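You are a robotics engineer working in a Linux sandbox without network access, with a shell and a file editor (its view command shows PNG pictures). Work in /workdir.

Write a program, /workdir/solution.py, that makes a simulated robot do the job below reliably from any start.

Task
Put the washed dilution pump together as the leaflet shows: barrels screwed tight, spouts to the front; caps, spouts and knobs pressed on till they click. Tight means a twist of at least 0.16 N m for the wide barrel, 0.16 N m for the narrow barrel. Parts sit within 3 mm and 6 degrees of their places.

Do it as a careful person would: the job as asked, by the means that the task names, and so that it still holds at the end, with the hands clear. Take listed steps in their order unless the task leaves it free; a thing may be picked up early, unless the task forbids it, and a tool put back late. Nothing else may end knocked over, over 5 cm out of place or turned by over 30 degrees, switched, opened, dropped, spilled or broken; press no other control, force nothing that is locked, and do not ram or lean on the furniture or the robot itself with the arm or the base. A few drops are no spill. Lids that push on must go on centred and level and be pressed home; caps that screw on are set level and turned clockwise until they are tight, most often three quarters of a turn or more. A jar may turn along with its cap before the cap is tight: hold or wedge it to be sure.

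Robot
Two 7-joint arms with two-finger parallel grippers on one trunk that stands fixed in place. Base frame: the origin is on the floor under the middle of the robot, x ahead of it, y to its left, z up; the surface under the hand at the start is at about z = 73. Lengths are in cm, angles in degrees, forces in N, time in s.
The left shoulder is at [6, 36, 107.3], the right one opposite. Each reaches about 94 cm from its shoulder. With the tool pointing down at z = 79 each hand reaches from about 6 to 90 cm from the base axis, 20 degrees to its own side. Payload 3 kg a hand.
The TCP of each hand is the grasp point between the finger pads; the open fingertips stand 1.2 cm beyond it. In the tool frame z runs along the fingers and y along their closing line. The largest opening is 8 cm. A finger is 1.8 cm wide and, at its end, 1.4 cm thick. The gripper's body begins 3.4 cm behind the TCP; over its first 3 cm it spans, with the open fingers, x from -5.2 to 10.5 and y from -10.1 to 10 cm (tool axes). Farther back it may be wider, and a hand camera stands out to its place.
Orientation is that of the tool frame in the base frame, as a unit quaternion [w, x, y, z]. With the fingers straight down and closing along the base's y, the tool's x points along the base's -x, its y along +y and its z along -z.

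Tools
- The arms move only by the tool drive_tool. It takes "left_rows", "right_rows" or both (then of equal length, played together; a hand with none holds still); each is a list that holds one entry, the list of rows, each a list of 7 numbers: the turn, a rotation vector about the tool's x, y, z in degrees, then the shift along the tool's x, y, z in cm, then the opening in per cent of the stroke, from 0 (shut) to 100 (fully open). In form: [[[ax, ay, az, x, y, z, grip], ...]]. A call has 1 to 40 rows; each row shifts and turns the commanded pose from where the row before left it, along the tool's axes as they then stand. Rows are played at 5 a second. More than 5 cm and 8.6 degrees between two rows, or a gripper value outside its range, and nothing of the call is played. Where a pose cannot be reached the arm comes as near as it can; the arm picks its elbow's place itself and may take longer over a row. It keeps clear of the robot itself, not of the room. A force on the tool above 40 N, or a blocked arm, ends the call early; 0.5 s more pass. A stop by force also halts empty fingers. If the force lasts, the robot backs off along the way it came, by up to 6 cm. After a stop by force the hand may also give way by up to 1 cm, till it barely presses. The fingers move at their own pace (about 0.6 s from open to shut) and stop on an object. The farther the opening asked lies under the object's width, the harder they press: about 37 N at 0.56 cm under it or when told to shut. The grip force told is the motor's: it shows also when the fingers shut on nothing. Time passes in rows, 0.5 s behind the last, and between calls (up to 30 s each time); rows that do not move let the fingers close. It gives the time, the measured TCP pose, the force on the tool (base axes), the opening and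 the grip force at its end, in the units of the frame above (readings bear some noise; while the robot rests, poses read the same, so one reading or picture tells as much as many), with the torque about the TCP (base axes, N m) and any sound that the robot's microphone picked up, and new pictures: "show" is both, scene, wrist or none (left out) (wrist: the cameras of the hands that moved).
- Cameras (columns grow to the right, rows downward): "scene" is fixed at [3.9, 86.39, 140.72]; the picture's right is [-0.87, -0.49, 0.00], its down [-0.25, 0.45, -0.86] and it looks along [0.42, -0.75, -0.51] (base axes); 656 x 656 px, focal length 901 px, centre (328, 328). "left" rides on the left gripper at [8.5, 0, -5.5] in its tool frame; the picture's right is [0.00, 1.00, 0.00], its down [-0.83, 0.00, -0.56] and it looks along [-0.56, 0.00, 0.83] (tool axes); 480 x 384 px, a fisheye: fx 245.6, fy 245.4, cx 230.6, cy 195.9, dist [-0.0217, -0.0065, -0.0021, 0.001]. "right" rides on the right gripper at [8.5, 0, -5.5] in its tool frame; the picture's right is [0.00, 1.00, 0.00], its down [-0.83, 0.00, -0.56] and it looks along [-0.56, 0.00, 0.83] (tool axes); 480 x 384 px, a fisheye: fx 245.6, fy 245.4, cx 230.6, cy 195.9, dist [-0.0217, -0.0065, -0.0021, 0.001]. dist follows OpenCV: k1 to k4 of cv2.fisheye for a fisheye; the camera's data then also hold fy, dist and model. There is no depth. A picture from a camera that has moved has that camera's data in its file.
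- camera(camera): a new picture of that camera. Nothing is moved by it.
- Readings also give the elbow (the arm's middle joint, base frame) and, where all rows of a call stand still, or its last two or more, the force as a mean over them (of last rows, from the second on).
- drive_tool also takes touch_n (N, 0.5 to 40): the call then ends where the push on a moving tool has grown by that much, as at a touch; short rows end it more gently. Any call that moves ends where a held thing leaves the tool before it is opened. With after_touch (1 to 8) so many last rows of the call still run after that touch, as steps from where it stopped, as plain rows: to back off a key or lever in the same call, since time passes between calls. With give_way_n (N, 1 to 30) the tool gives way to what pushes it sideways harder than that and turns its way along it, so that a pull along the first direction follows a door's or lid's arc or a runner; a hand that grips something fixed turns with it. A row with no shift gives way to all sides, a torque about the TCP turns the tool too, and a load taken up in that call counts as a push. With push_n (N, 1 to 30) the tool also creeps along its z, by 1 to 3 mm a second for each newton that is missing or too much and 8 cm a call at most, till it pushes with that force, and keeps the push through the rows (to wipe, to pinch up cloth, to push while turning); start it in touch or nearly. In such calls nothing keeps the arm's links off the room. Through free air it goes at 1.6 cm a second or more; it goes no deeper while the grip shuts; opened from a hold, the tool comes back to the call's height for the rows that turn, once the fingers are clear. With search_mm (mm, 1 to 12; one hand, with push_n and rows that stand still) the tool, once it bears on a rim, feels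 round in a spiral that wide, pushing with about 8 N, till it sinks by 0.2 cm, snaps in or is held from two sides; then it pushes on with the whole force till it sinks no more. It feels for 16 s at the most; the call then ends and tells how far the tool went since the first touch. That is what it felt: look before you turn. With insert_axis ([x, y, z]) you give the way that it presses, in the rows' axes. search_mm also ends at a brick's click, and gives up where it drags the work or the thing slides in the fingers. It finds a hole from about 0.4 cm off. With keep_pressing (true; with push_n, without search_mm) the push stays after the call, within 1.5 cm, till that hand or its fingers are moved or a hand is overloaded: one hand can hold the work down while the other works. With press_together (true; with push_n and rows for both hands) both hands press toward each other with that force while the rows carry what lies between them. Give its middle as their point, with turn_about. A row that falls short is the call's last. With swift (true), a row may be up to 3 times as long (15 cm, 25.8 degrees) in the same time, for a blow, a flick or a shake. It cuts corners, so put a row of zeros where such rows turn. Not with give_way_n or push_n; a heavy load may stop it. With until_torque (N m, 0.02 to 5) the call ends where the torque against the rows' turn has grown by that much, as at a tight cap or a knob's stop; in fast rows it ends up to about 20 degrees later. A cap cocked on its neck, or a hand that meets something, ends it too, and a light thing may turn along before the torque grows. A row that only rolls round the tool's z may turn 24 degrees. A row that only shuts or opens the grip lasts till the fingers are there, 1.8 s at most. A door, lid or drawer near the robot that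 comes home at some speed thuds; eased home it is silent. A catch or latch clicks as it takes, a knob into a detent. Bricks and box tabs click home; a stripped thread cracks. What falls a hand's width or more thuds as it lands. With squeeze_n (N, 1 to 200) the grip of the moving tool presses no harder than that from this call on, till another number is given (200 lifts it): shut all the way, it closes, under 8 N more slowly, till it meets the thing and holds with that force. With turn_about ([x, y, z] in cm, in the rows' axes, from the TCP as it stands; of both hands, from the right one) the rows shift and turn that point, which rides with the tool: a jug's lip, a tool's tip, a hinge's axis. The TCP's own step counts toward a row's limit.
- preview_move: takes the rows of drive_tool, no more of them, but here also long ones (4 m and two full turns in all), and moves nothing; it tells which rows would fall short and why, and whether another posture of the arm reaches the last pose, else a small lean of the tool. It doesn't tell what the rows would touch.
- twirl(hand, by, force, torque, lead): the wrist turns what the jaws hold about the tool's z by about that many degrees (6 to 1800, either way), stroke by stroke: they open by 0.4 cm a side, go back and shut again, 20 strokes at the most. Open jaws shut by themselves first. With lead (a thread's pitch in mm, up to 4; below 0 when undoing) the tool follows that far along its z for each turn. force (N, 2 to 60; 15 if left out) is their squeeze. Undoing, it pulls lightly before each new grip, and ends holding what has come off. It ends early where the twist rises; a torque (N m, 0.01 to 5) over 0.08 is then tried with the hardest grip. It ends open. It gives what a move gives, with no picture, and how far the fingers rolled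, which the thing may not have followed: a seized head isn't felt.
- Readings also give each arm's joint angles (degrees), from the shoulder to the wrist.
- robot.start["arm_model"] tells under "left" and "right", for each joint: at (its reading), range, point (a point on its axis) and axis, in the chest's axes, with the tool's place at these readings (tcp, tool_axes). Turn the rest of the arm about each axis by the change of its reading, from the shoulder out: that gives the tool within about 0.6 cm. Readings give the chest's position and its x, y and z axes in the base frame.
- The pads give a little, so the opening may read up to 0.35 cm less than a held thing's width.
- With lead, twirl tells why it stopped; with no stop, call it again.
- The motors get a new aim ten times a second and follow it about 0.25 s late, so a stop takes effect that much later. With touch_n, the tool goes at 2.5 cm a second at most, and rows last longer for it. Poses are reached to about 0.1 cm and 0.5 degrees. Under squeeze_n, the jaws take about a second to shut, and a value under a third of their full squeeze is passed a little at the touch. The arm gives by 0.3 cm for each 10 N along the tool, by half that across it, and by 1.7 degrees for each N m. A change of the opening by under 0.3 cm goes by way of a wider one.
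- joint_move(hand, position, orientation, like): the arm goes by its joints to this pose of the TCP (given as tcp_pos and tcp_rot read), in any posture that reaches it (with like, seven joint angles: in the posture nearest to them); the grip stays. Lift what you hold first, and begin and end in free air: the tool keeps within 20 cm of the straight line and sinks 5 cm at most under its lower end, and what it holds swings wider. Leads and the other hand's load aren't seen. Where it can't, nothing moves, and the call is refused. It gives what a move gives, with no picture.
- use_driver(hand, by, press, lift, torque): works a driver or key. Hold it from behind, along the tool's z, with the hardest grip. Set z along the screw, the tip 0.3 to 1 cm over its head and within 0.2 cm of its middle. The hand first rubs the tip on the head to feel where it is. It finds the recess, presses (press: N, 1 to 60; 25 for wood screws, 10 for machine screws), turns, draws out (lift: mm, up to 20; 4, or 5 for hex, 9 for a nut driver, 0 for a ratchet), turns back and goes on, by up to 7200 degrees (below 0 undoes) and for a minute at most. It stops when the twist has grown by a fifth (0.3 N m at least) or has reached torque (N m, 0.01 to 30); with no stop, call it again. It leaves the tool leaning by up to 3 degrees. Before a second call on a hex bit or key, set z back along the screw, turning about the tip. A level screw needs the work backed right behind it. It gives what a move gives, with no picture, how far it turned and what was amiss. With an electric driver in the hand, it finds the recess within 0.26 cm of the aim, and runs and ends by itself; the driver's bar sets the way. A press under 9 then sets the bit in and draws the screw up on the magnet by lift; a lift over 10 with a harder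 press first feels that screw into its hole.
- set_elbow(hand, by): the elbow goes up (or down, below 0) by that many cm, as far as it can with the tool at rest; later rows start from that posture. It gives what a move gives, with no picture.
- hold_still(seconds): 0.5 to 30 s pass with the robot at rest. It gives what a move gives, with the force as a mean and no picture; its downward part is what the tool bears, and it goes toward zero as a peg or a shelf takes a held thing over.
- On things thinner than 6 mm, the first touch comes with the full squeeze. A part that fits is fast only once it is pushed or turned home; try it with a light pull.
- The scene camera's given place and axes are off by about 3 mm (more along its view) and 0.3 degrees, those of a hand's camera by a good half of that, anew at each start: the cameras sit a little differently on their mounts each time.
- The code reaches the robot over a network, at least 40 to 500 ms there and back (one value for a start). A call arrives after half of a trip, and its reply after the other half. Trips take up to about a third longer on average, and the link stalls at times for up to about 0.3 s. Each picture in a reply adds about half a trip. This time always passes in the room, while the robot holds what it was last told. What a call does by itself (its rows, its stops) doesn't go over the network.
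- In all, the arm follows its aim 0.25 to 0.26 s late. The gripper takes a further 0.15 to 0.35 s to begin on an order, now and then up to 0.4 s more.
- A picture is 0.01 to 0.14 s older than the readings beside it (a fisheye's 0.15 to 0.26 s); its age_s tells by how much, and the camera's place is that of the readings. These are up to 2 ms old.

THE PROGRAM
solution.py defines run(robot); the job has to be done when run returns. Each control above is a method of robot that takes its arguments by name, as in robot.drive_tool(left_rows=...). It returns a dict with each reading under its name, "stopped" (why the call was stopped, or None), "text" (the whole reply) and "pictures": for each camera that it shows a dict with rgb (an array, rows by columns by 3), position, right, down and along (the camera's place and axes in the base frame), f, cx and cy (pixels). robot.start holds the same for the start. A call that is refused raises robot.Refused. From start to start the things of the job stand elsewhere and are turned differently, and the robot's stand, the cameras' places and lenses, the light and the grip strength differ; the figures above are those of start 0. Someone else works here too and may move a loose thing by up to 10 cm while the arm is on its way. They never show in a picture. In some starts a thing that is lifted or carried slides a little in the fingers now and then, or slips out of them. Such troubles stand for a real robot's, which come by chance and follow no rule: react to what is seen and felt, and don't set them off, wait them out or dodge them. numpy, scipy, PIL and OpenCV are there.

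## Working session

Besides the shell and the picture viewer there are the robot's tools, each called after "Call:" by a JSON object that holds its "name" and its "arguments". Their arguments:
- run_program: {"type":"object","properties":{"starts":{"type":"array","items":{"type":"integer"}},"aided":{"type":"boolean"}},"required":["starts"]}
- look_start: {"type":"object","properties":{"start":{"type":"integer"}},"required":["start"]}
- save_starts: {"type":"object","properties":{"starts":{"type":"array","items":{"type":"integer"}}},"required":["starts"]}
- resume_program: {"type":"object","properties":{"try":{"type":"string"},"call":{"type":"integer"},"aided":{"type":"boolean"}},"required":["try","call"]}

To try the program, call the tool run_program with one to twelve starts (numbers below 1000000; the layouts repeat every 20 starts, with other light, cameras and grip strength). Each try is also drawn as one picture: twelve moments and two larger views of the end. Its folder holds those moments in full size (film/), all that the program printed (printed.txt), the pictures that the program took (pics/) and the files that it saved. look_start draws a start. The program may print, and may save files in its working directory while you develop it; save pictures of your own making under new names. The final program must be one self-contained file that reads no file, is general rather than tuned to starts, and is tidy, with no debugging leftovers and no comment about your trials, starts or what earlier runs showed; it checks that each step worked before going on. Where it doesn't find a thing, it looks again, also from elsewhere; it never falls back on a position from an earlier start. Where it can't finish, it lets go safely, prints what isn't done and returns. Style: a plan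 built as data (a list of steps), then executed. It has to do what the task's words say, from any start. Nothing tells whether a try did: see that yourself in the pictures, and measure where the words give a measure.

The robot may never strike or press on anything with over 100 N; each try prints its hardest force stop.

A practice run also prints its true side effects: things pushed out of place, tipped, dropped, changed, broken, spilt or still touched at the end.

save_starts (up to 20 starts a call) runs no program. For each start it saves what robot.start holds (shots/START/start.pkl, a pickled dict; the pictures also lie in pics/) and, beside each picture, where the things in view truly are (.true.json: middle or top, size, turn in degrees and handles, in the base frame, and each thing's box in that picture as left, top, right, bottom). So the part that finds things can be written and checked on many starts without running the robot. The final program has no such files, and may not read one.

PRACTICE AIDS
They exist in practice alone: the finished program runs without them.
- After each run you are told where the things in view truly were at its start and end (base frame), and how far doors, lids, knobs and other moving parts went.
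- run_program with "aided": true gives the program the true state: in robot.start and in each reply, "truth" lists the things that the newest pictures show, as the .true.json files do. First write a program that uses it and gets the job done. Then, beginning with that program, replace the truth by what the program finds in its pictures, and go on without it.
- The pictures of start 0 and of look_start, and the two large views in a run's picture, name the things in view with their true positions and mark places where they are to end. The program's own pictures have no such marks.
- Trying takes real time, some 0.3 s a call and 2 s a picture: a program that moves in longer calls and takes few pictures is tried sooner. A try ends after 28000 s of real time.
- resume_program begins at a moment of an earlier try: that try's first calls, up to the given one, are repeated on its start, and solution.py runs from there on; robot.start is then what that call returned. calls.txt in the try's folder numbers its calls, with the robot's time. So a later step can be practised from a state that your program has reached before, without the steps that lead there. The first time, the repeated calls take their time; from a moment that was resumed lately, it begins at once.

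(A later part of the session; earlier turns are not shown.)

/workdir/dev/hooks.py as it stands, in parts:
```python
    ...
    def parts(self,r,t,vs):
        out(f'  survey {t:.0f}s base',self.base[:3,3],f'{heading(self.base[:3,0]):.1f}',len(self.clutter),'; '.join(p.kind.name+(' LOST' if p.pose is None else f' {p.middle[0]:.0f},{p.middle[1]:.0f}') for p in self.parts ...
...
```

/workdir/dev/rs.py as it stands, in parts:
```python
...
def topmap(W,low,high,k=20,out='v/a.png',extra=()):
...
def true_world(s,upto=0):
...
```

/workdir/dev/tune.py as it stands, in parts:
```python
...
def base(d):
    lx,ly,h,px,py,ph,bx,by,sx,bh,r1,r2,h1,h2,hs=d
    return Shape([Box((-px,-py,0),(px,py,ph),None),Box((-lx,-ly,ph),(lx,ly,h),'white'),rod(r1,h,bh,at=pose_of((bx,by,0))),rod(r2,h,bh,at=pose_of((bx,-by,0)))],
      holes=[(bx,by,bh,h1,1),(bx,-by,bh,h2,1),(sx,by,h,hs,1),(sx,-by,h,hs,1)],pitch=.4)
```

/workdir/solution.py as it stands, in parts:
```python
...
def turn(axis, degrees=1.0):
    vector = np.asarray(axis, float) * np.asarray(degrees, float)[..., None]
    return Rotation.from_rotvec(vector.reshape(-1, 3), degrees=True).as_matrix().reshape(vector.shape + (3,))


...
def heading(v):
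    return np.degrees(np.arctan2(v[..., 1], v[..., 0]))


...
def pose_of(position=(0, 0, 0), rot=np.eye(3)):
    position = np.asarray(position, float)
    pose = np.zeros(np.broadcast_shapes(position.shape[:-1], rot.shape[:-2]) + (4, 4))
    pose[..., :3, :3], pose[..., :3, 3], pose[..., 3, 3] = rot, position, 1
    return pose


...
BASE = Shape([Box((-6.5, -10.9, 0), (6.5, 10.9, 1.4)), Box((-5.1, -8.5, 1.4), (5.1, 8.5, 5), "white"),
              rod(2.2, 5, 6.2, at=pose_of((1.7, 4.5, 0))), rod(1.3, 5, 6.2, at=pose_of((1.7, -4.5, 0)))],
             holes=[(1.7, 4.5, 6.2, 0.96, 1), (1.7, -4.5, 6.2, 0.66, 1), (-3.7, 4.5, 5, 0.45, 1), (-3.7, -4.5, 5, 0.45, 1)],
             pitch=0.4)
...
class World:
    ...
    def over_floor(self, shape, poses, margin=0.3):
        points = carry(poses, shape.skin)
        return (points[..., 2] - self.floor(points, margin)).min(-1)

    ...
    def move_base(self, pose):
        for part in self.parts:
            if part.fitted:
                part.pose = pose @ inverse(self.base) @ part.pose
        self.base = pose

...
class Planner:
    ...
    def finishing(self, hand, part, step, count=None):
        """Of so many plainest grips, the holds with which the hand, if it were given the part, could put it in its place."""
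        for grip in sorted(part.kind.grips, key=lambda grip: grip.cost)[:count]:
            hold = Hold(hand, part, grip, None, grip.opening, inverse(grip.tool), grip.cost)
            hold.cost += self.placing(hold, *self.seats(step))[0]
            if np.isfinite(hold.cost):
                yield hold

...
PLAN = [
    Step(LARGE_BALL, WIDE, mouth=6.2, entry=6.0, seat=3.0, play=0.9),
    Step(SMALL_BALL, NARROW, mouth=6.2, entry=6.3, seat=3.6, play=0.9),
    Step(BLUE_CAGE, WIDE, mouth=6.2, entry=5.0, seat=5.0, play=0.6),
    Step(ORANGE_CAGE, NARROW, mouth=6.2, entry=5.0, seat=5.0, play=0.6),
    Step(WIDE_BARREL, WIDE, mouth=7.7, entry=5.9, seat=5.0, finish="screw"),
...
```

Call:
{"name": "run_program", "arguments": {"starts": [304,308,310,312,313,316,317,319]}}

```text
start 304: the program ran to its end; ended at 1025 s after 350 calls; force stops 0; side effects: none; picture: runs/030_start304/film.png
truly, at the start (base frame, cm): large valve ball middle [34.0, 27.1, 73.9], turned 132.0 degrees; blue valve cage middle [41.2, 18.0, 74.3], turned -36.0 degrees; wide plunger middle [58.2, 36.6, 78.5], turned 94.0 degrees; small valve ball middle [75.3, -0.3, 74.4], turned -153.0 degrees; orange valve cage middle [83.5, -14.8, 74.0], turned 82.0 degrees; narrow plunger middle [68.0, -18.8, 78.5], turned 180.0 degrees; handle bar middle [72.5, -24.8, 75.2], turned 180.0 degrees; wide barrel middle [62.2, 13.7, 78.0], turned -171.0 degrees; blue barrel cap middle [50.4, 37.2, 74.4], turned -76.0 degrees; spout middle [60.2, 25.2, 77.2], turned -179.0 degrees; red knob middle [79.8, 17.2, 73.9], turned -110.0 degrees; narrow barrel middle [76.5, -18.8, 78.0], turned 180.0 degrees; orange barrel cap middle [76.6, 9.7, 73.6], turned -94.0 degrees; spout middle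 [77.5, -10.2, 77.2], turned 180.0 degrees; red knob middle [66.5, -31.3, 73.9], turned 15.0 degrees; white spray button middle [51.2, -35.5, 83.9], slid to -0.0 (shut 0.0, open 0.5)
truly, at the end (base frame, cm): blue valve cage middle [54.7, -2.5, 79.3], turned -161.0 degrees; wide plunger middle [54.7, -2.6, 85.4], turned -153.0 degrees; orange valve cage middle [54.5, -11.5, 79.3], turned -47.0 degrees; narrow plunger middle [54.6, -11.6, 85.4], turned -20.0 degrees; handle bar middle [54.7, -7.1, 88.6], turned 90.0 degrees; wide barrel middle [54.6, -2.5, 82.3], turned 101.0 degrees; blue barrel cap middle [54.6, -2.5, 86.4], turned -29.0 degrees; spout middle [47.3, -2.5, 80.1], turned -90.0 degrees; red knob middle [54.7, -2.6, 90.0], turned -116.0 degrees; narrow barrel middle [54.6, -11.5, 82.3], turned -121.0 degrees; orange barrel cap middle [54.6, -11.5, 86.4], turned 103.0 degrees; spout middle [47.2, -11.5, 80.1], turned -90.0 degrees; red knob middle [54.6, -11.6, 90.0], turned -168.0 degrees; white spray button middle [51.2, -35.5, 83.9], slid to -0.0 (shut 0.0, open 0.5); white spray head middle [51.2, -35.5, 80.7], turned 70.0 degrees; pink spray button middle [58.2, -38.2, 83.7], slid to -0.0 (shut 0.0, open 0.5)
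truly, parts that move: white spray button slides from 0 (shut) to 5 (open) mm: -0 at the start, -0 to -0 on the way, -0 at the end; blue spray button slides from 0 (shut) to 5 (open) mm: -0 at the start, -0 to -0 on the way, -0 at the end; flip lid of the solution bottle turns from 0 (shut) to 150 (open) degrees: -0 at the start, -0 to -0 on the way, -0 at the end; green spray button slides from 0 (shut) to 5 (open) mm: -0 at the start, -0 to -0 on the way, -0 at the end; dip tube of the white head turns from -32 (shut) to 32 (open) degrees: -0.1 at the start, -0.1 to -0.1 on the way, -0.1 at the end; purple spray button slides from 0 (shut) to 5 (open) mm: -0 at the start, -0 to -0 on the way, -0 at the end; pink spray button slides from 0 (shut) to 5 (open) mm: -0 at the start, -0 to -0 on the way, -0 at the end
large ball: in place
small ball: in place
blue cage: in place
orange cage: in place
wide barrel: in place
narrow barrel: in place
wide plunger: in place
narrow plunger: in place
blue cap: in place
  the fingers did not get the orange cap
orange cap: in place
spout: in place
spout: in place
handle bar: in place
knob: in place
knob: in place
the pump is put together

start 308: the program ran to its end; ended at 1065 s after 353 calls; force stops 0; side effects: none; picture: runs/030_start308/film.png
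truly, at the start (base frame, cm): large valve ball middle [80.6, 7.8, 73.9], turned 149.0 degrees; blue valve cage middle [49.3, 40.8, 74.3], turned -84.0 degrees; wide plunger middle [59.6, 37.8, 78.5], turned -108.0 degrees; small valve ball middle [68.2, 0.5, 74.4], turned 29.0 degrees; orange valve cage middle [64.4, -31.5, 74.3], turned 123.0 degrees; narrow plunger middle [68.0, -18.8, 78.5], turned 180.0 degrees; handle bar middle [72.5, -24.8, 75.2], turned 180.0 degrees; wide barrel middle [62.5, 10.6, 78.0], turned 40.0 degrees; blue barrel cap middle [52.1, 28.0, 74.4], turned 119.0 degrees; spout middle [60.1, 26.3, 77.2], turned -174.0 degrees; red knob middle [49.4, 9.9, 74.7], turned -121.0 degrees; narrow barrel middle [76.5, -18.8, 78.0], turned 180.0 degrees; orange barrel cap middle [63.1, -8.8, 74.4], turned -69.0 degrees; spout middle [77.5, -10.2, 77.2], turned 180.0 degrees; red knob middle [81.1, -20.2, 74.7], turned 105.0 degrees; flip lid of the solution bottle middle [74.4, -38.9, 89.3], turned to -0.0 degrees (shut 0.0, open 150.0)
truly, at the end (base frame, cm): blue valve cage middle [54.6, -2.5, 79.3], turned 140.0 degrees; wide plunger middle [54.6, -2.6, 85.4], turned 38.0 degrees; orange valve cage middle [54.5, -11.6, 79.3], turned 45.0 degrees; narrow plunger middle [54.5, -11.6, 85.4], turned -152.0 degrees; handle bar middle [54.6, -7.1, 88.6], turned -91.0 degrees; wide barrel middle [54.6, -2.6, 82.3], turned -61.0 degrees; blue barrel cap middle [54.6, -2.6, 86.4], turned 159.0 degrees; spout middle [47.3, -2.6, 80.1], turned -88.0 degrees; red knob middle [54.6, -2.6, 90.0], turned 12.0 degrees; narrow barrel middle [54.6, -11.6, 82.3], turned 127.0 degrees; orange barrel cap middle [54.6, -11.6, 86.4], turned -66.0 degrees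; spout middle [47.2, -11.6, 80.1], turned -90.0 degrees; red knob middle [54.6, -11.6, 90.0], turned -158.0 degrees; white spray button middle [51.2, -35.5, 83.9], slid to -0.0 (shut 0.0, open 0.5); white spray head middle [51.2, -35.5, 80.7], turned 70.0 degrees; pink spray button middle [58.2, -38.2, 83.7], slid to -0.0 (shut 0.0, open 0.5)
truly, parts that move: flip lid of the solution bottle turns from 0 (shut) to 150 (open) degrees: -0 at the start, -0 to -0 on the way, -0 at the end; blue spray button slides from 0 (shut) to 5 (open) mm: -0 at the start, -0 to -0 on the way, -0 at the end; white spray button slides from 0 (shut) to 5 (open) mm: -0 at the start, -0 to -0 on the way, -0 at the end; green spray button slides from 0 (shut) to 5 (open) mm: -0 at the start, -0 to -0 on the way, -0 at the end; pink spray button slides from 0 (shut) to 5 (open) mm: -0 at the start, -0 to -0 on the way, -0 at the end; purple spray button slides from 0 (shut) to 5 (open) mm: -0 at the start, -0 to -0 on the way, -0 at the end; dip tube of the purple head turns from -32 (shut) to 32 (open) degrees: -0.1 at the start, -0.1 to -0.1 on the way, -0.1 at the end
large ball: in place
small ball: in place
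blue cage: in place
  the orange cage has been moved
orange cage: in place
wide barrel: in place
narrow barrel: in place
wide plunger: in place
narrow plunger: in place
blue cap: in place
orange cap: in place
spout: in place
spout: in place
handle bar: in place
knob: in place
knob: in place
the pump is put together

start 310: the program ran to its end; ended at 1062 s after 348 calls; force stops 0; side effects: none; picture: runs/030_start310/film.png
truly, at the start (base frame, cm): large valve ball middle [37.2, 23.0, 73.9], turned -135.0 degrees; blue valve cage middle [71.9, 16.4, 74.3], turned -162.0 degrees; wide plunger middle [44.1, 17.5, 78.1], turned 18.0 degrees; small valve ball middle [60.9, -30.9, 73.6], turned -42.0 degrees; orange valve cage middle [74.0, 9.6, 74.3], turned 142.0 degrees; narrow plunger middle [68.0, -18.8, 78.5], turned 180.0 degrees; handle bar middle [72.5, -24.8, 75.2], turned 180.0 degrees; wide barrel middle [57.3, 14.0, 78.0], turned -79.0 degrees; blue barrel cap middle [45.5, 35.8, 74.3], turned -126.0 degrees; spout middle [60.0, 26.3, 77.2], turned 180.0 degrees; red knob middle [51.4, 40.1, 74.0], turned -172.0 degrees; narrow barrel middle [76.5, -18.8, 78.0], turned 180.0 degrees; orange barrel cap middle [81.0, -1.1, 74.4], turned 103.0 degrees; spout middle [77.5, -10.2, 77.2], turned 180.0 degrees; red knob middle [71.1, -13.1, 74.7], turned 160.0 degrees; purple spray button middle [63.9, -37.3, 83.7], slid to -0.0 (shut 0.0, open 0.5)
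truly, at the end (base frame, cm): blue valve cage middle [54.7, -2.6, 79.3], turned 167.0 degrees; wide plunger middle [54.7, -2.6, 85.4], turned -156.0 degrees; orange valve cage middle [54.6, -11.6, 79.3], turned 6.0 degrees; narrow plunger middle [54.6, -11.6, 85.4], turned 6.0 degrees; handle bar middle [54.7, -7.1, 88.6], turned -90.0 degrees; wide barrel middle [54.7, -2.6, 82.3], turned 86.0 degrees; blue barrel cap middle [54.7, -2.6, 86.4], turned -129.0 degrees; spout middle [47.4, -2.6, 80.1], turned -88.0 degrees; red knob middle [54.6, -11.5, 90.0], turned -1.0 degrees; narrow barrel middle [54.6, -11.6, 82.3], turned 100.0 degrees; orange barrel cap middle [54.6, -11.6, 86.4], turned -112.0 degrees; spout middle [47.3, -11.5, 80.1], turned -90.0 degrees; red knob middle [54.7, -2.6, 90.0], turned -72.0 degrees; white spray button middle [51.2, -35.5, 83.9], slid to -0.0 (shut 0.0, open 0.5); white spray head middle [51.2, -35.5, 80.7], turned 70.0 degrees; pink spray button middle [58.2, -38.2, 83.7], slid to -0.0 (shut 0.0, open 0.5)
truly, parts that move: purple spray button slides from 0 (shut) to 5 (open) mm: -0 at the start, -0 to -0 on the way, -0 at the end; flip lid of the solution bottle turns from 0 (shut) to 150 (open) degrees: -0 at the start, -0 to -0 on the way, -0 at the end; blue spray button slides from 0 (shut) to 5 (open) mm: -0 at the start, -0 to -0 on the way, -0 at the end; white spray button slides from 0 (shut) to 5 (open) mm: -0 at the start, -0 to -0 on the way, -0 at the end; green spray button slides from 0 (shut) to 5 (open) mm: -0 at the start, -0 to -0 on the way, -0 at the end; dip tube of the purple head turns from -32 (shut) to 32 (open) degrees: -0.1 at the start, -0.1 to -0.1 on the way, -0.1 at the end; dip tube of the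 blue head turns from -32 (shut) to 32 (open) degrees: -0.1 at the start, -0.1 to -0.1 on the way, -0.1 at the end; pink spray button slides from 0 (shut) to 5 (open) mm: -0 at the start, -0 to -0 on the way, -0 at the end
large ball: in place
small ball: in place
blue cage: in place
orange cage: in place
wide barrel: in place
  the narrow barrel slipped from the fingers
narrow barrel: in place
wide plunger: in place
narrow plunger: in place
blue cap: in place
orange cap: in place
spout: in place
spout: in place
handle bar: in place
knob: in place
knob: in place
the pump is put together

start 312: the program ran to its end; ended at 1182 s after 358 calls; force stops 0; side effects: none; picture: runs/030_start312/film.png
truly, at the start (base frame, cm): large valve ball middle [37.6, 23.3, 73.9], turned 150.0 degrees; blue valve cage middle [52.0, 27.0, 75.1], turned -117.0 degrees; wide plunger middle [33.8, 39.4, 77.7], turned -139.0 degrees; small valve ball middle [71.8, -18.6, 74.4], turned -131.0 degrees; orange valve cage middle [55.9, -28.3, 74.3], turned 33.0 degrees; narrow plunger middle [67.1, -17.5, 78.5], turned 177.0 degrees; handle bar middle [71.2, -23.8, 75.2], turned 177.0 degrees; wide barrel middle [63.6, 10.5, 78.0], turned 173.0 degrees; blue barrel cap middle [76.6, 16.8, 73.6], turned 179.0 degrees; spout middle [60.7, 25.2, 77.2], turned -177.0 degrees; red knob middle [31.2, 13.9, 73.9], turned 35.0 degrees; narrow barrel middle [76.8, -16.4, 78.0], turned 121.0 degrees; orange barrel cap middle [75.6, 2.3, 74.4], turned 101.0 degrees; spout middle [77.1, -9.5, 77.2], turned 177.0 degrees; red knob middle [76.4, -30.8, 73.9], turned 65.0 degrees; purple spray button middle [63.9, -37.3, 83.7], slid to -0.0 (shut 0.0, open 0.5)
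truly, at the end (base frame, cm): blue valve cage middle [54.5, -2.5, 79.3], turned -129.0 degrees; wide plunger middle [54.6, -2.5, 85.4], turned -40.0 degrees; orange valve cage middle [54.6, -11.5, 79.3], turned -99.0 degrees; narrow plunger middle [54.6, -11.5, 85.4], turned -92.0 degrees; handle bar middle [54.5, -7.0, 88.6], turned 90.0 degrees; wide barrel middle [54.6, -2.5, 82.3], turned 75.0 degrees; blue barrel cap middle [54.6, -2.5, 86.4], turned -127.0 degrees; spout middle [47.2, -2.5, 80.1], turned -90.0 degrees; red knob middle [54.6, -11.5, 90.0], turned -64.0 degrees; narrow barrel middle [54.6, -11.5, 82.3], turned 85.0 degrees; orange barrel cap middle [54.6, -11.5, 86.4], turned -21.0 degrees; spout middle [47.2, -11.5, 80.1], turned -90.0 degrees; red knob middle [54.6, -2.5, 90.0], turned 88.0 degrees; white spray button middle [51.2, -35.5, 83.9], slid to -0.0 (shut 0.0, open 0.5); white spray head middle [51.2, -35.5, 80.7], turned 70.0 degrees; pink spray button middle [58.2, -38.2, 83.7], slid to -0.0 (shut 0.0, open 0.5)
truly, parts that move: purple spray button slides from 0 (shut) to 5 (open) mm: -0 at the start, -0 to -0 on the way, -0 at the end; flip lid of the solution bottle turns from 0 (shut) to 150 (open) degrees: -0 at the start, -0 to -0 on the way, -0 at the end; blue spray button slides from 0 (shut) to 5 (open) mm: -0 at the start, -0 to -0 on the way, -0 at the end; white spray button slides from 0 (shut) to 5 (open) mm: -0 at the start, -0 to -0 on the way, -0 at the end; green spray button slides from 0 (shut) to 5 (open) mm: -0 at the start, -0 to -0 on the way, -0 at the end; dip tube of the white head turns from -32 (shut) to 32 (open) degrees: -0.1 at the start, -0.1 to -0.1 on the way, -0.1 at the end; pink spray button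 slides from 0 (shut) to 5 (open) mm: -0 at the start, -0 to -0 on the way, -0 at the end
large ball: in place
small ball: in place
blue cage: in place
orange cage: in place
wide barrel: in place
narrow barrel: in place
wide plunger: in place
narrow plunger: in place
  the fingers did not get the blue cap
blue cap: in place
orange cap: in place
spout: in place
spout: in place
handle bar: in place
  the knob has been moved
knob: in place
knob: in place
the pump is put together

start 313: the program ran to its end; ended at 1028 s after 339 calls; force stops 0; side effects: none; picture: runs/030_start313/film.png
truly, at the start (base frame, cm): large valve ball middle [44.6, 32.1, 73.9], turned 150.0 degrees; blue valve cage middle [63.7, 32.0, 75.1], turned -45.0 degrees; wide plunger middle [54.8, 4.7, 78.5], turned 20.0 degrees; small valve ball middle [67.8, 0.3, 73.6], turned 114.0 degrees; orange valve cage middle [85.7, 1.0, 74.3], turned 70.0 degrees; narrow plunger middle [72.8, -24.7, 78.5], turned -177.0 degrees; handle bar middle [77.6, -30.5, 75.2], turned -177.0 degrees; wide barrel middle [63.3, 9.8, 78.0], turned 57.0 degrees; blue barrel cap middle [81.4, 9.4, 73.6], turned 113.0 degrees; spout middle [65.0, 21.3, 77.2], turned 180.0 degrees; red knob middle [56.8, 20.5, 74.7], turned -81.0 degrees; narrow barrel middle [81.3, -24.3, 78.0], turned -177.0 degrees; orange barrel cap middle [76.9, -16.5, 74.4], turned 178.0 degrees; spout middle [81.9, -15.7, 77.2], turned -177.0 degrees; red knob middle [70.3, -5.9, 74.7], turned -171.0 degrees; blue spray button middle [57.0, 40.0, 83.7], slid to -0.0 (shut 0.0, open 0.5)
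truly, at the end (base frame, cm): blue valve cage middle [59.6, -7.5, 79.3], turned -72.0 degrees; wide plunger middle [59.6, -7.6, 85.4], turned -37.0 degrees; orange valve cage middle [59.6, -16.6, 79.3], turned 107.0 degrees; narrow plunger middle [59.6, -16.6, 85.4], turned -45.0 degrees; handle bar middle [59.6, -12.1, 88.6], turned -90.0 degrees; wide barrel middle [59.6, -7.5, 82.3], turned 84.0 degrees; blue barrel cap middle [59.6, -7.5, 86.4], turned -89.0 degrees; spout middle [52.2, -7.5, 80.1], turned -89.0 degrees; red knob middle [59.6, -16.6, 90.0], turned -85.0 degrees; narrow barrel middle [59.6, -16.5, 82.3], turned 15.0 degrees; orange barrel cap middle [59.6, -16.5, 86.4], turned -22.0 degrees; spout middle [52.2, -16.5, 80.1], turned -89.0 degrees; red knob middle [59.6, -7.6, 90.0], turned 95.0 degrees; white spray button middle [56.2, -40.5, 83.9], slid to -0.0 (shut 0.0, open 0.5); blue spray button middle [57.0, 40.0, 83.7], slid to -0.0 (shut 0.0, open 0.5); white spray head middle [56.2, -40.5, 80.7], turned 70.0 degrees
truly, parts that move: blue spray button slides from 0 (shut) to 5 (open) mm: -0 at the start, -0 to -0 on the way, -0 at the end; white spray button slides from 0 (shut) to 5 (open) mm: -0 at the start, -0 to -0 on the way, -0 at the end; green spray button slides from 0 (shut) to 5 (open) mm: -0 at the start, -0 to -0 on the way, -0 at the end; flip lid of the solution bottle turns from 0 (shut) to 150 (open) degrees: -0 at the start, -0 to -0 on the way, -0 at the end; purple spray button slides from 0 (shut) to 5 (open) mm: -0 at the start, -0 to -0 on the way, -0 at the end
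large ball: in place
small ball: in place
blue cage: in place
orange cage: in place
wide barrel: in place
narrow barrel: in place
wide plunger: in place
narrow plunger: in place
blue cap: in place
orange cap: in place
spout: in place
spout: in place
handle bar: in place
knob: in place
knob: in place
the pump is put together

start 316: the program ran to its end; ended at 1067 s after 343 calls; force stops 0; side effects: none; picture: runs/030_start316/film.png
truly, at the start (base frame, cm): large valve ball middle [50.9, 33.3, 73.9], turned 103.0 degrees; blue valve cage middle [40.8, 33.4, 74.3], turned -93.0 degrees; wide plunger middle [63.8, 28.1, 78.5], turned -52.0 degrees; orange valve cage middle [83.3, -10.3, 75.1], turned -23.0 degrees; narrow plunger middle [78.0, -18.8, 78.5], turned 180.0 degrees; handle bar middle [82.5, -24.8, 75.2], turned 180.0 degrees; wide barrel middle [69.0, 17.7, 78.0], turned 180.0 degrees; blue barrel cap middle [63.0, 11.0, 74.4], turned -92.0 degrees; spout middle [70.0, 26.3, 77.2], turned 180.0 degrees; red knob middle [79.5, 14.9, 73.9], turned -69.0 degrees; narrow barrel middle [84.5, -19.7, 78.0], turned 44.0 degrees; orange barrel cap middle [76.8, 3.4, 74.1], turned -23.0 degrees; spout middle [87.5, -10.2, 77.2], turned 180.0 degrees; red knob middle [89.7, -19.6, 74.7], turned 17.0 degrees; blue spray button middle [62.0, 45.0, 83.7], slid to -0.0 (shut 0.0, open 0.5); blue spray head middle [62.0, 45.0, 80.5], turned 0.0 degrees
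truly, at the end (base frame, cm): blue valve cage middle [64.6, -2.5, 79.3], turned -9.0 degrees; wide plunger middle [64.6, -2.6, 85.4], turned -146.0 degrees; narrow plunger middle [64.6, -11.5, 85.4], turned 162.0 degrees; handle bar middle [64.6, -7.0, 88.6], turned -90.0 degrees; wide barrel middle [64.6, -2.5, 82.3], turned -146.0 degrees; blue barrel cap middle [64.6, -2.5, 86.4], turned 72.0 degrees; spout middle [57.2, -11.5, 80.1], turned -90.0 degrees; red knob middle [64.6, -2.6, 90.0], turned -67.0 degrees; narrow barrel middle [64.6, -11.5, 82.3], turned -120.0 degrees; orange barrel cap middle [64.6, -11.5, 86.4], turned 144.0 degrees; spout middle [57.1, -2.5, 80.1], turned -90.0 degrees; red knob middle [64.6, -11.5, 90.0], turned 77.0 degrees; white spray button middle [61.2, -35.5, 83.9], slid to -0.0 (shut 0.0, open 0.5); white spray head middle [61.2, -35.5, 80.7], turned 70.0 degrees; pink spray button middle [68.2, -38.2, 83.7], slid to -0.0 (shut 0.0, open 0.5); blue spray button middle [62.0, 45.0, 83.7], slid to -0.0 (shut 0.0, open 0.5)
truly, parts that move: blue spray button slides from 0 (shut) to 5 (open) mm: -0 at the start, -0 to -0 on the way, -0 at the end; white spray button slides from 0 (shut) to 5 (open) mm: -0 at the start, -0 to -0 on the way, -0 at the end; pink spray button slides from 0 (shut) to 5 (open) mm: -0 at the start, -0 to -0 on the way, -0 at the end; green spray button slides from 0 (shut) to 5 (open) mm: -0 at the start, -0 to -0 on the way, -0 at the end; flip lid of the solution bottle turns from 0 (shut) to 150 (open) degrees: -0 at the start, -0 to -0 on the way, -0 at the end; purple spray button slides from 0 (shut) to 5 (open) mm: -0 at the start, -0 to -0 on the way, -0 at the end
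large ball: in place
small ball: in place
blue cage: in place
orange cage: in place
wide barrel: in place
narrow barrel: in place
wide plunger: in place
narrow plunger: in place
  the blue cap has been moved
blue cap: in place
orange cap: in place
spout: in place
spout: in place
handle bar: in place
knob: in place
knob: in place
the pump is put together

start 317: the program ran to its end; ended at 1179 s after 401 calls; force stops 0; side effects: none; picture: runs/030_start317/film.png
truly, at the start (base frame, cm): large valve ball middle [57.4, 7.5, 73.9], turned 6.0 degrees; blue valve cage middle [43.3, 28.4, 74.3], turned -134.0 degrees; wide plunger middle [58.0, 13.8, 78.5], turned 145.0 degrees; small valve ball middle [70.7, -25.9, 73.6], turned -112.0 degrees; orange valve cage middle [90.5, 10.0, 74.3], turned 99.0 degrees; narrow plunger middle [79.1, -19.4, 78.5], turned 178.0 degrees; handle bar middle [83.4, -25.6, 75.2], turned 178.0 degrees; wide barrel middle [70.0, 14.5, 78.0], turned -32.0 degrees; blue barrel cap middle [45.2, 21.9, 73.6], turned 89.0 degrees; spout middle [70.0, 26.3, 77.2], turned 180.0 degrees; red knob middle [70.0, 41.4, 73.9], turned -49.0 degrees; narrow barrel middle [87.6, -19.7, 78.0], turned 178.0 degrees; orange barrel cap middle [75.5, 0.3, 74.3], turned -44.0 degrees; spout middle [88.8, -11.1, 77.2], turned 178.0 degrees; red knob middle [82.8, 5.9, 73.9], turned -97.0 degrees; blue spray button middle [62.0, 45.0, 83.7], slid to -0.0 (shut 0.0, open 0.5)
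truly, at the end (base frame, cm): blue valve cage middle [64.6, -2.5, 79.3], turned -1.0 degrees; wide plunger middle [64.6, -2.5, 85.4], turned -26.0 degrees; narrow plunger middle [64.6, -11.5, 85.4], turned -141.0 degrees; handle bar middle [64.6, -7.0, 88.6], turned 90.0 degrees; wide barrel middle [64.6, -2.5, 82.3], turned 26.0 degrees; blue barrel cap middle [64.6, -2.5, 86.4], turned 60.0 degrees; spout middle [57.3, -11.5, 80.1], turned -90.0 degrees; red knob middle [64.6, -11.5, 90.0], turned -63.0 degrees; narrow barrel middle [64.6, -11.5, 82.3], turned 12.0 degrees; orange barrel cap middle [64.6, -11.5, 86.4], turned 73.0 degrees; spout middle [57.3, -2.5, 80.1], turned -91.0 degrees; red knob middle [64.6, -2.5, 90.0], turned 71.0 degrees; white spray button middle [61.3, -35.5, 83.9], slid to -0.0 (shut 0.0, open 0.5); white spray head middle [61.3, -35.5, 80.7], turned 70.0 degrees; pink spray button middle [68.2, -38.1, 83.7], slid to -0.0 (shut 0.0, open 0.5); blue spray button middle [62.0, 45.0, 83.7], slid to -0.0 (shut 0.0, open 0.5)
truly, parts that move: blue spray button slides from 0 (shut) to 5 (open) mm: -0 at the start, -0 to -0 on the way, -0 at the end; white spray button slides from 0 (shut) to 5 (open) mm: -0 at the start, -0 to -0 on the way, -0 at the end; pink spray button slides from 0 (shut) to 5 (open) mm: -0 at the start, -0 to -0 on the way, -0 at the end; green spray button slides from 0 (shut) to 5 (open) mm: -0 at the start, -0 to -0 on the way, -0 at the end; flip lid of the solution bottle turns from 0 (shut) to 150 (open) degrees: -0 at the start, -0 to -0 on the way, -0 at the end; purple spray button slides from 0 (shut) to 5 (open) mm: -0 at the start, -0 to -0 on the way, -0 at the end; dip tube of the purple head turns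 from -32 (shut) to 32 (open) degrees: -0.1 at the start, -0.1 to -0.1 on the way, -0.1 at the end; dip tube of the green head turns from -32 (shut) to 32 (open) degrees: -0.1 at the start, -0.1 to -0.1 on the way, -0.1 at the end
large ball: in place
small ball: in place
blue cage: in place
orange cage: in place
wide barrel: in place
narrow barrel: in place
wide plunger: in place
narrow plunger: in place
blue cap: in place
orange cap: in place
spout: in place
spout: in place
handle bar: in place
knob: in place
knob: in place
the pump is put together

start 319: the program ran to its end; ended at 1020 s after 326 calls; force stops 0; side effects: none; picture: runs/030_start319/film.png
truly, at the start (base frame, cm): large valve ball middle [36.2, 31.6, 73.9], turned 167.0 degrees; blue valve cage middle [44.9, 13.1, 74.3], turned -167.0 degrees; wide plunger middle [83.5, 0.6, 77.7], turned -84.0 degrees; small valve ball middle [70.9, -4.1, 74.4], turned -175.0 degrees; orange valve cage middle [76.2, 2.3, 74.3], turned 32.0 degrees; narrow plunger middle [73.0, -23.8, 78.5], turned 180.0 degrees; handle bar middle [77.5, -29.8, 75.2], turned 180.0 degrees; wide barrel middle [66.4, 7.2, 78.0], turned -173.0 degrees; blue barrel cap middle [61.6, 32.5, 74.4], turned -3.0 degrees; spout middle [65.9, 22.8, 77.2], turned -177.0 degrees; red knob middle [53.2, 6.9, 74.7], turned 105.0 degrees; narrow barrel middle [81.5, -23.8, 78.0], turned 180.0 degrees; orange barrel cap middle [68.0, -24.4, 74.3], turned -92.0 degrees; spout middle [82.5, -15.2, 77.2], turned 180.0 degrees; red knob middle [71.4, -12.9, 74.7], turned -38.0 degrees; white spray button middle [56.2, -40.5, 83.9], slid to -0.0 (shut 0.0, open 0.5)
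truly, at the end (base frame, cm): blue valve cage middle [59.6, -7.6, 79.3], turned 91.0 degrees; wide plunger middle [59.6, -7.6, 85.4], turned 50.0 degrees; orange valve cage middle [59.5, -16.5, 79.3], turned -128.0 degrees; narrow plunger middle [59.5, -16.5, 85.4], turned 159.0 degrees; handle bar middle [59.6, -12.1, 88.6], turned 90.0 degrees; wide barrel middle [59.6, -7.5, 82.3], turned 82.0 degrees; blue barrel cap middle [59.6, -7.5, 86.4], turned 100.0 degrees; spout middle [52.2, -16.5, 80.1], turned -90.0 degrees; red knob middle [59.6, -7.6, 90.0], turned 139.0 degrees; narrow barrel middle [59.6, -16.5, 82.3], turned 6.0 degrees; orange barrel cap middle [59.6, -16.5, 86.4], turned -89.0 degrees; spout middle [52.2, -7.5, 80.1], turned -90.0 degrees; red knob middle [59.6, -16.5, 90.0], turned -113.0 degrees; white spray button middle [56.2, -40.5, 83.9], slid to -0.0 (shut 0.0, open 0.5); blue spray button middle [57.0, 40.0, 83.7], slid to -0.0 (shut 0.0, open 0.5); white spray head middle [56.2, -40.5, 80.7], turned 70.0 degrees
truly, parts that move: white spray button slides from 0 (shut) to 5 (open) mm: -0 at the start, -0 to -0 on the way, -0 at the end; blue spray button slides from 0 (shut) to 5 (open) mm: -0 at the start, -0 to -0 on the way, -0 at the end; green spray button slides from 0 (shut) to 5 (open) mm: -0 at the start, -0 to -0 on the way, -0 at the end; flip lid of the solution bottle turns from 0 (shut) to 150 (open) degrees: -0 at the start, -0 to -0 on the way, -0 at the end; purple spray button slides from 0 (shut) to 5 (open) mm: -0 at the start, -0 to -0 on the way, -0 at the end
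large ball: in place
  the small ball has been moved
  the small ball has been moved
small ball: in place
blue cage: in place
orange cage: in place
wide barrel: in place
narrow barrel: in place
wide plunger: in place
narrow plunger: in place
blue cap: in place
orange cap: in place
spout: in place
spout: in place
handle bar: in place
knob: in place
knob: in place
the pump is put together
```

```bash
cd /workdir; cp final.py /tmp/final_030.py; ls runs | grep start18; ls runs/030_start316/pics | grep png | tail -5; sed -n '/def slide_base/,/def attempt/p' /tmp/src_bak9/i_skills.py; sed -n '/def boss_hold/,/def viewpoint/p' /tmp/src_bak9/h_planning.py | head -30; grep -n "BOSS" /tmp/src_bak9/*.py; sed -n '/^BASE = /,/^MAT/p' src/b_shapes.py
```

```text
002_start18
010_start18
015_start18
024_start18
025_start18
026_start18
027_start18
369_right.png
371_right.png
373_right.png
382_right.png
387_right.png
    def slide_base(self, goal):
        hand, tool = self.planner.boss_hold(goal)
        hand.grip = 100 * BOSS.opening / STROKE
        self.travel(hand, backed(tool, 4))
        self.check(hand, hand.feel(tool), tool)
        hand.open_to(0)
        hand.feel(goal @ inverse(self.world.base) @ hand.pose, pitch=0.3, touch=25)
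        hand.open_to(BOSS.opening, rows=2)
        self.withdraw(hand, 5)
        self.world.move_base(goal)
        self.refind_base(hand)
        self.world.calibrate(self.study_base([hand], 3))

    def screw(self, step):
        hold, hand = self.hold, self.hold.hand
        barrel = self.world.base @ step.entered
        along = inverse(hand.pose) @ barrel
        if length(along[:2, 3]) > 0.2 or tilt_of(along) < 178:
            self.let_go()
            hold.part.pose = barrel
            upright = [h for h in self.planner.holds(hold.part) if h.hand is hand and tilt_of(h.inside) > 179 and h.inside[2, 3] > 5]
            if not upright:
                raise Trouble(f"the {step.kind.name} can't be gripped from above")
            self.withdraw(hand)
            self.hover(upright[0])
            self.grasp(upright[0], upright[0].tool)
        hand.push_down(5, rows=3)
        self.hold, hold.part.pose, rolled = None, barrel, 0.0
        for _ in range(2):
            reply = self.link.call("twirl", hand=hand.side, by=1300, force=30, torque=TIGHT, lead=THREAD)
            rolled += float(reply.get("fingers rolled") or 0)
            hand.grip = 100 * hand.opening / STROKE
            if "rose to the torque" in reply["text"]:
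                if rolled > 700:
                    return
                self.link.call("twirl", hand=hand.side, by=-rolled - 90, force=30, lead=-THREAD)
                hand.open_to(hold.grip.opening)
                break
        raise Trouble(f"the {step.kind.name} did not come tight")

    def inspect(self, step, part, hands):
        """Whether close views show the part in its place. A ball shows only from straight above."""
        target, views = carry(self.world.base @ step.home, 2 * Z), []
        for distance in (16, 19) if step.kind.is_ball else (19, 19):
            views.append(self.look(hands, target, distance, views, without=[part], side=Z if step.kind.is_ball else None))
            self.world.follow_base(views[-1:])
            if self.world.seated(step, views[-1]):
                return True
        return False

    # ---- one step

    def make_room(self, part, views):
        """Moves a part that is in the way or, failing that, sweeps the hemmed-in part into the fingers and puts it in the open."""
        other = self.planner.blocker(part)
        if other is not None:
            views = self.locate(other)
            hold, _ = self.planner.choose(other, [None])
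        else:
            hold, _ = self.planner.choose(part, [None], sweeps=(1, -1) if part.kind.shape.reach < 3 else ())
        if hold is None:
            part.misses = []
            raise Trouble(f"there is no room to take the {part.kind.name}")
        self.take(hold, views)
        self.stand_down()

    def attempt(self, step, part):
    def boss_hold(self, goal):
        """A hand and its tool's pose on the base's wide boss, from which it can slide the base to the goal."""
        local = pose_of(BASE.pieces[2].at[:3, 3], turn(Z, ROUND)) @ BOSS.tool
        costs = self.rate(self.hands, self.world.base @ local, BOSS.opening, self.world.obstacles())
        costs = {hand: cost + hand.arm.posture(goal @ local)[0] for hand, cost in costs.items()}
        hand = min(self.hands, key=lambda hand: costs[hand].min())
        if costs[hand].min() > 50:
            raise Trouble("the base can't be gripped")
        return hand, self.world.base @ local[costs[hand].argmin()]

    def viewpoint(self, hands, target, distance, earlier=(), without=(), side=None):
/tmp/src_bak9/e_parts.py:190:BOSS = grips(4.4, 5.0, 6.2, 6.5)[0]
/tmp/src_bak9/h_planning.py:263:        local = pose_of(BASE.pieces[2].at[:3, 3], turn(Z, ROUND)) @ BOSS.tool
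/tmp/src_bak9/h_planning.py:264:        costs = self.rate(self.hands, self.world.base @ local, BOSS.opening, self.world.obstacles())
/tmp/src_bak9/i_skills.py:318:        hand.grip = 100 * BOSS.opening / STROKE
/tmp/src_bak9/i_skills.py:323:        hand.open_to(BOSS.opening, rows=2)
BASE = Shape([Box((-6.5, -10.9, 0), (6.5, 10.9, 1.4)), Box((-5.1, -8.5, 1.4), (5.1, 8.5, 5), "white"),
              rod(2.2, 5, 6.2, at=pose_of((1.7, 4.5, 0))), rod(1.3, 5, 6.2, at=pose_of((1.7, -4.5, 0)))],
             holes=[(1.7, 4.5, 6.2, 0.96, 1), (1.7, -4.5, 6.2, 0.66, 1), (-3.7, 4.5, 5, 0.45, 1), (-3.7, -4.5, 5, 0.45, 1)],
             pitch=0.4)
```

Call:
{"name": "look_start", "arguments": {"start": 18}}

```text
clock: 0.0
left_tcp_pos: [56.68, 30.8, 106.66]
left_tcp_rot: [0.0, 0.0, 1.0, 0.0]
left_ft_force: [-0.8, -0.6, -0.4]
left_ft_torque: [0.02, -0.02, 0.0]
left_opening: 8.02
left_grip_force: 0.1
left_joint angles: [2.5, -6.1, 3.3, 126.4, 0.4, 59.7, 5.5]
left_elbow: [10.89, 35.35, 139.65]
right_tcp_pos: [53.31, -20.91, 106.77]
right_tcp_rot: [0.0, 0.0, 1.0, 0.0]
right_ft_force: [-0.3, -0.2, -0.3]
right_ft_torque: [0.0, 0.0, 0.0]
right_opening: 7.99
right_grip_force: 0.0
right_joint angles: [12.2, -8.4, 5.3, 128.7, 0.9, 59.6, 17.0]
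right_elbow: [9.27, -34.68, 139.88]
chest position: [0.01, -0.01, 107.32]
chest axes: [[1.0, 0.0, 0.0], [0.0, 1.0, 0.0], [0.0, 0.0, 1.0]]
pictures: runs/031_start18/pics/000_scene.png, runs/031_start18/pics/000_right.png, runs/031_start18/pics/000_left.png
```

View /workdir/runs/030_start316/film.png

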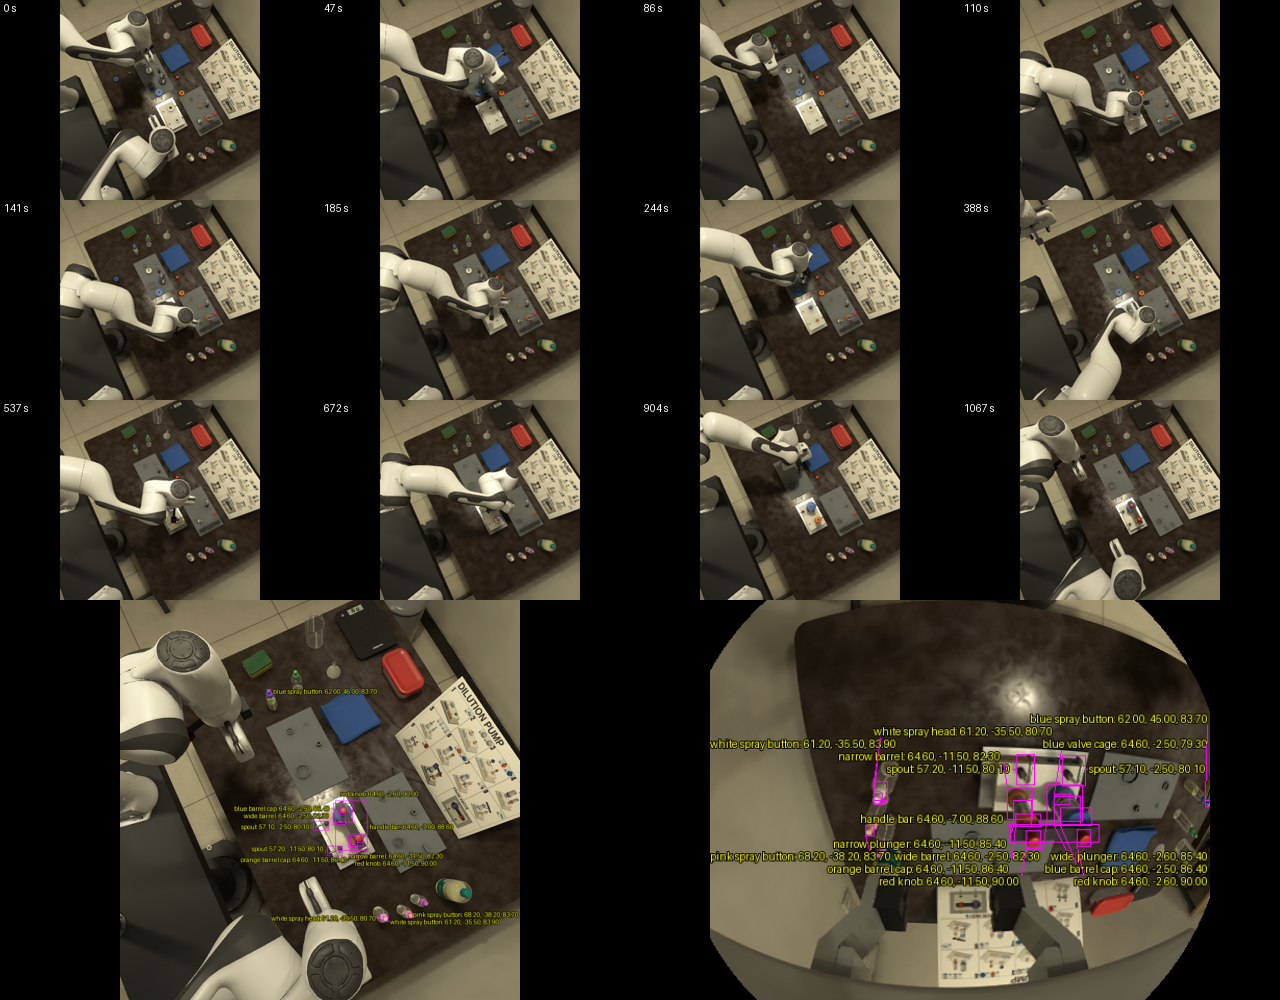

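View /workdir/runs/027_start18/film.png

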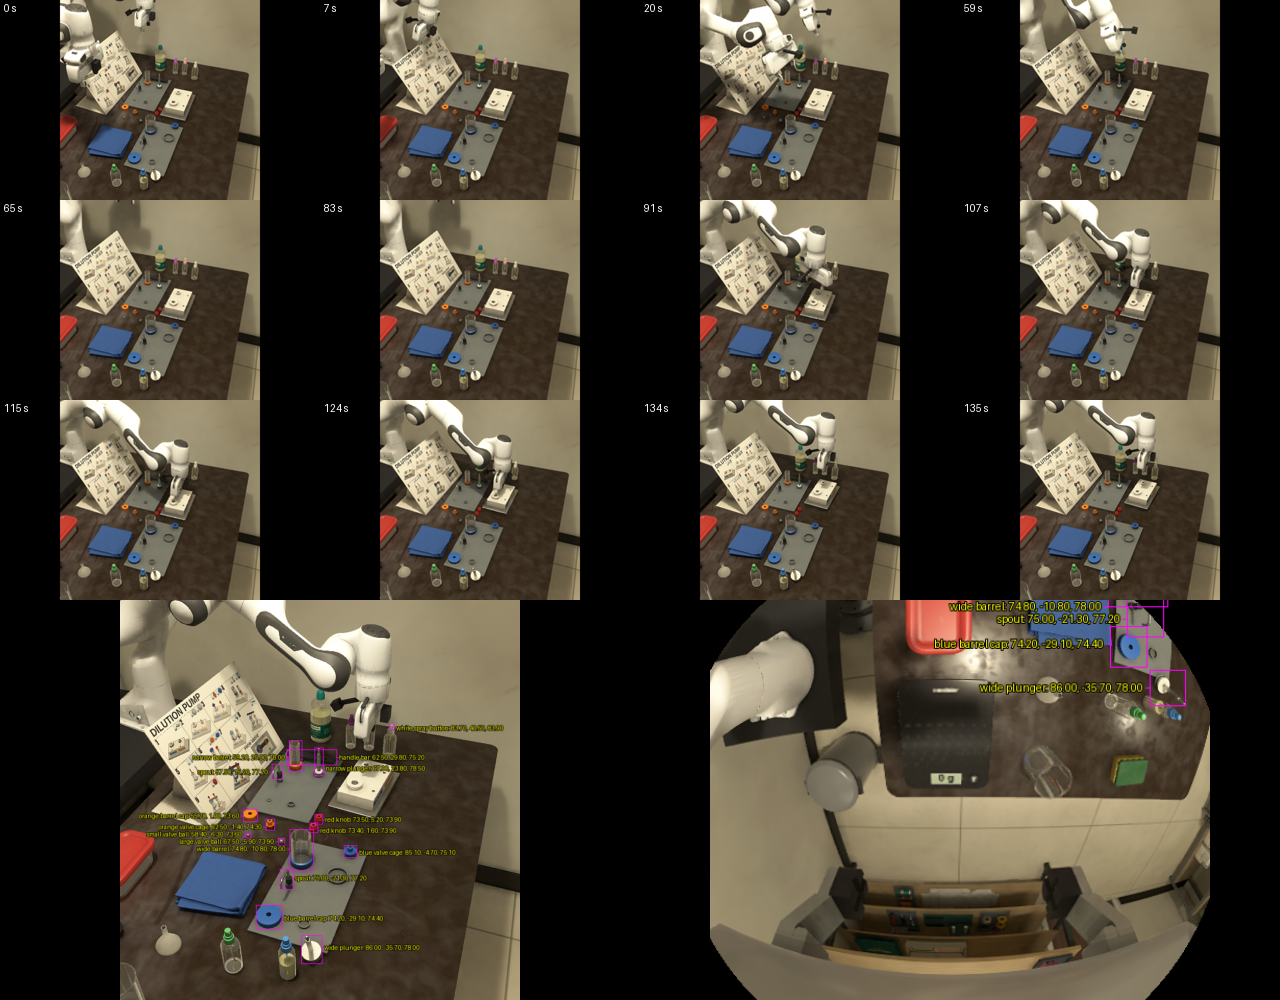

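```bash
cd /workdir; for r in 024 025 026 027; do echo == $r; ls runs/${r}_start18 | tr '\n' ' '; cut -c1-200 runs/${r}_start18/printed.txt | tail -22; done; grep -rn "slide_base" dev/*.py | head
```

```text
== 024
pics == 025
calls.txt film.png log.txt printed.txt shots.pkl solution.py spy.txt states.pkl == 026
calls.txt film.png printed.txt solution.py clock: 119.4
left_tcp_pos: [80.56, 7.51, 81.04]
left_tcp_rot: [0.002, 0.992, -0.13, 0.002]
left_ft_force: [0.6, 0.3, 1.0]
left_mean force: [-0.11, -0.07, -0.11]
left_ft_torque: [0.0, -0.03, 0.02]
left_opening: 0.0
left_grip_force: 19.1
left_joint angles: [19.6, 70.5, 2.8, 44.0, -2.7, 65.2, -173.2]
left_elbow: [36.7, 24.9, 110.19]
right_tcp_pos: [38.99, -45.0, 113.99]
right_tcp_rot: [-0.001, 0.706, 0.708, 0.002]
right_ft_force: [-0.1, -0.6, -0.3]
right_mean force: [0.29, 0.13, 0.08]
right_ft_torque: [-0.02, 0.0, -0.02]
right_opening: 7.99
right_grip_force: 0.1
right_joint angles: [-16.0, -39.7, 0.5, 145.0, 0.6, 74.6, 74.1]
right_elbow: [-7.22, -32.05, 136.66]
left joints allow a turn about the tool's z of: [40.0, -300.0]
chest position: [0.01, -0.01, 107.32]
chest axes: [[1.0, 0.0, 0.0], [0.0, 1.0, 0.0], [0.0, 0.0, 1.0]]
== 027
calls.txt film.png printed.txt solution.py [80.46, 16.86, 79.59] [1.1, -22.7, 0.9] [0.03, 0.02, 0.07] 2.62 None
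[80.4, 18.37, 79.68] [-0.6, -23.8, 1.2] [-0.13, -0.05, -0.16] 2.66 None
[80.43, 20.16, 79.75] [-1.9, -25.5, 2.2] [-0.16, -0.01, -0.15] 2.67 None
[80.47, 22.07, 79.68] [-1.5, -22.9, 1.8] [-0.08, 0.02, -0.19] 2.68 None
[80.45, 23.73, 79.71] [-5.3, -24.7, 5.1] [-0.11, 0.04, -0.19] 2.68 None
[80.47, 25.85, 79.68] [0.1, -22.5, 0.7] [-0.11, -0.03, -0.16] 2.68 Nonecut: runs/024_start18/printed.txt: No such file or directory
```

```bash
cd /workdir; cat > /tmp/d.py <<'E'
from dev.rs import *
F,W,P=true_world(18,10)
B=W.base.copy(); print(B[:3,3],heading(B[:3,0]),[ (m[1][:2,3],heading(m[1][:3,0])) for m in W.mats])
topmap(W,(50,-25),(105,50),12,'v/a.png')
def best(k):
    out=[]
    for hand in P.hands:
        hs=sorted(P.finishing(hand,W.parts[k],PLAN[k]),key=lambda h:h.cost)
        if hs: out.append((hs[0].cost,hand.side[0],len(hs)))
    return '%2.0f%s%-2d'%min(out) if out else '  -  '
for yaw in (-28,-15,0,15,25,40,60):
  for dx in (0,-3):
    row=[]
    for dy in (0,4,10):
        W.move_base(pose_of(B[:3,3]+(dx,dy,0),turn(Z,yaw)@B[:3,:3]))
        on=W.over_floor(BASE,W.base,0)<-.3
        a=best(10); p=W.parts[10]; old=p.pose; p.pose=W.base@PLAN[10].home; b=best(11); p.pose=old
        row.append(a+'/'+b+('M' if on else ' '))
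    print(yaw,dx,' | '.join(row),flush=True)
E
time dev/py /tmp/d.py; cat runs/027_start18/solution.py | tail -30
```

```text
[82.18 11.97 72.96] -179.95732478721035 [(array([62.61, 17.98]), np.float64(0.05603044164747794)), (array([ 80.12, -18.56]), np.float64(-0.03231308288535065))]
-28 0 16r1 /  -  M |   -  /  -  M | 18l1 /  -  M
-28 -3 14r2 /  -  M | 15r2 /  -  M |  8l4 /  -  M
-15 0   -  /  -    |   -  /  -    |   -  /  -   
-15 -3 18r1 /  -  M |   -  /  -  M | 13l1 /18l1 M
0 0   -  /  -    |   -  /  -    |   -  /  -   
0 -3   -  /12l3   | 18l1 /12l3   | 16l1 /11l3  
15 0   -  /11l3   |   -  /11l2   |   -  /14l1  
15 -3 15l1 /11l5 M | 15l1 / 7l4 M | 15l1 / 6l2 M
25 0   -  /11l3   | 17l1 /11l3   | 16l1 /11l1  
25 -3 15l1 / 6l7 M | 15l1 / 6l7 M | 15l1 / 5l3 M
40 0 15l1 / 7l10M | 15l1 / 6l8 M | 15l1 / 6l4 M
40 -3 14l3 / 3l12M | 10l3 / 3l11M | 15l1 / 3l5 M
60 0  8l3 / 3l18M |  9l3 / 2l12M | 15l1 / 6l5 M
60 -3  8l6 / 2l22M |  7l4 / 2l11M | 10l4 / 5l4 M
import os; os.environ['OMP_NUM_THREADS']=os.environ['OPENBLAS_NUM_THREADS']='1'
def run(robot):
    G={'__name__':'__main__'}
    exec(open('/workdir/dev/lib.py').read(),G)
    import pickle; G['S0']=pickle.load(open('/workdir/shots/18/start.pkl','rb')); G['robot']=robot
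    exec('''
robot.start={**S0,**robot.start}
L=Link(robot); h=L.hands[0]
def show(r): print(r['left_tcp_pos'],r['left_ft_force'],r['left_ft_torque'],r['left_opening'],r['stopped'])
T=pose_of((80.5,16.5,79.45),DOWN)
h.grip=50; h.go(shifted(h.pose,4*Z)); h.go(shifted(T,6*Z)); h.feel(T); h.open_to(0)
for k in range(6): show(h.go(shifted(h.pose,1.8*Y),pitch=.2,rest=0))
h.open_to(4); h.shift(10*Z); L.call('camera',camera='scene')
''',G)
real	1m35.157s
user	1m34.909s
sys	0m0.060s
```

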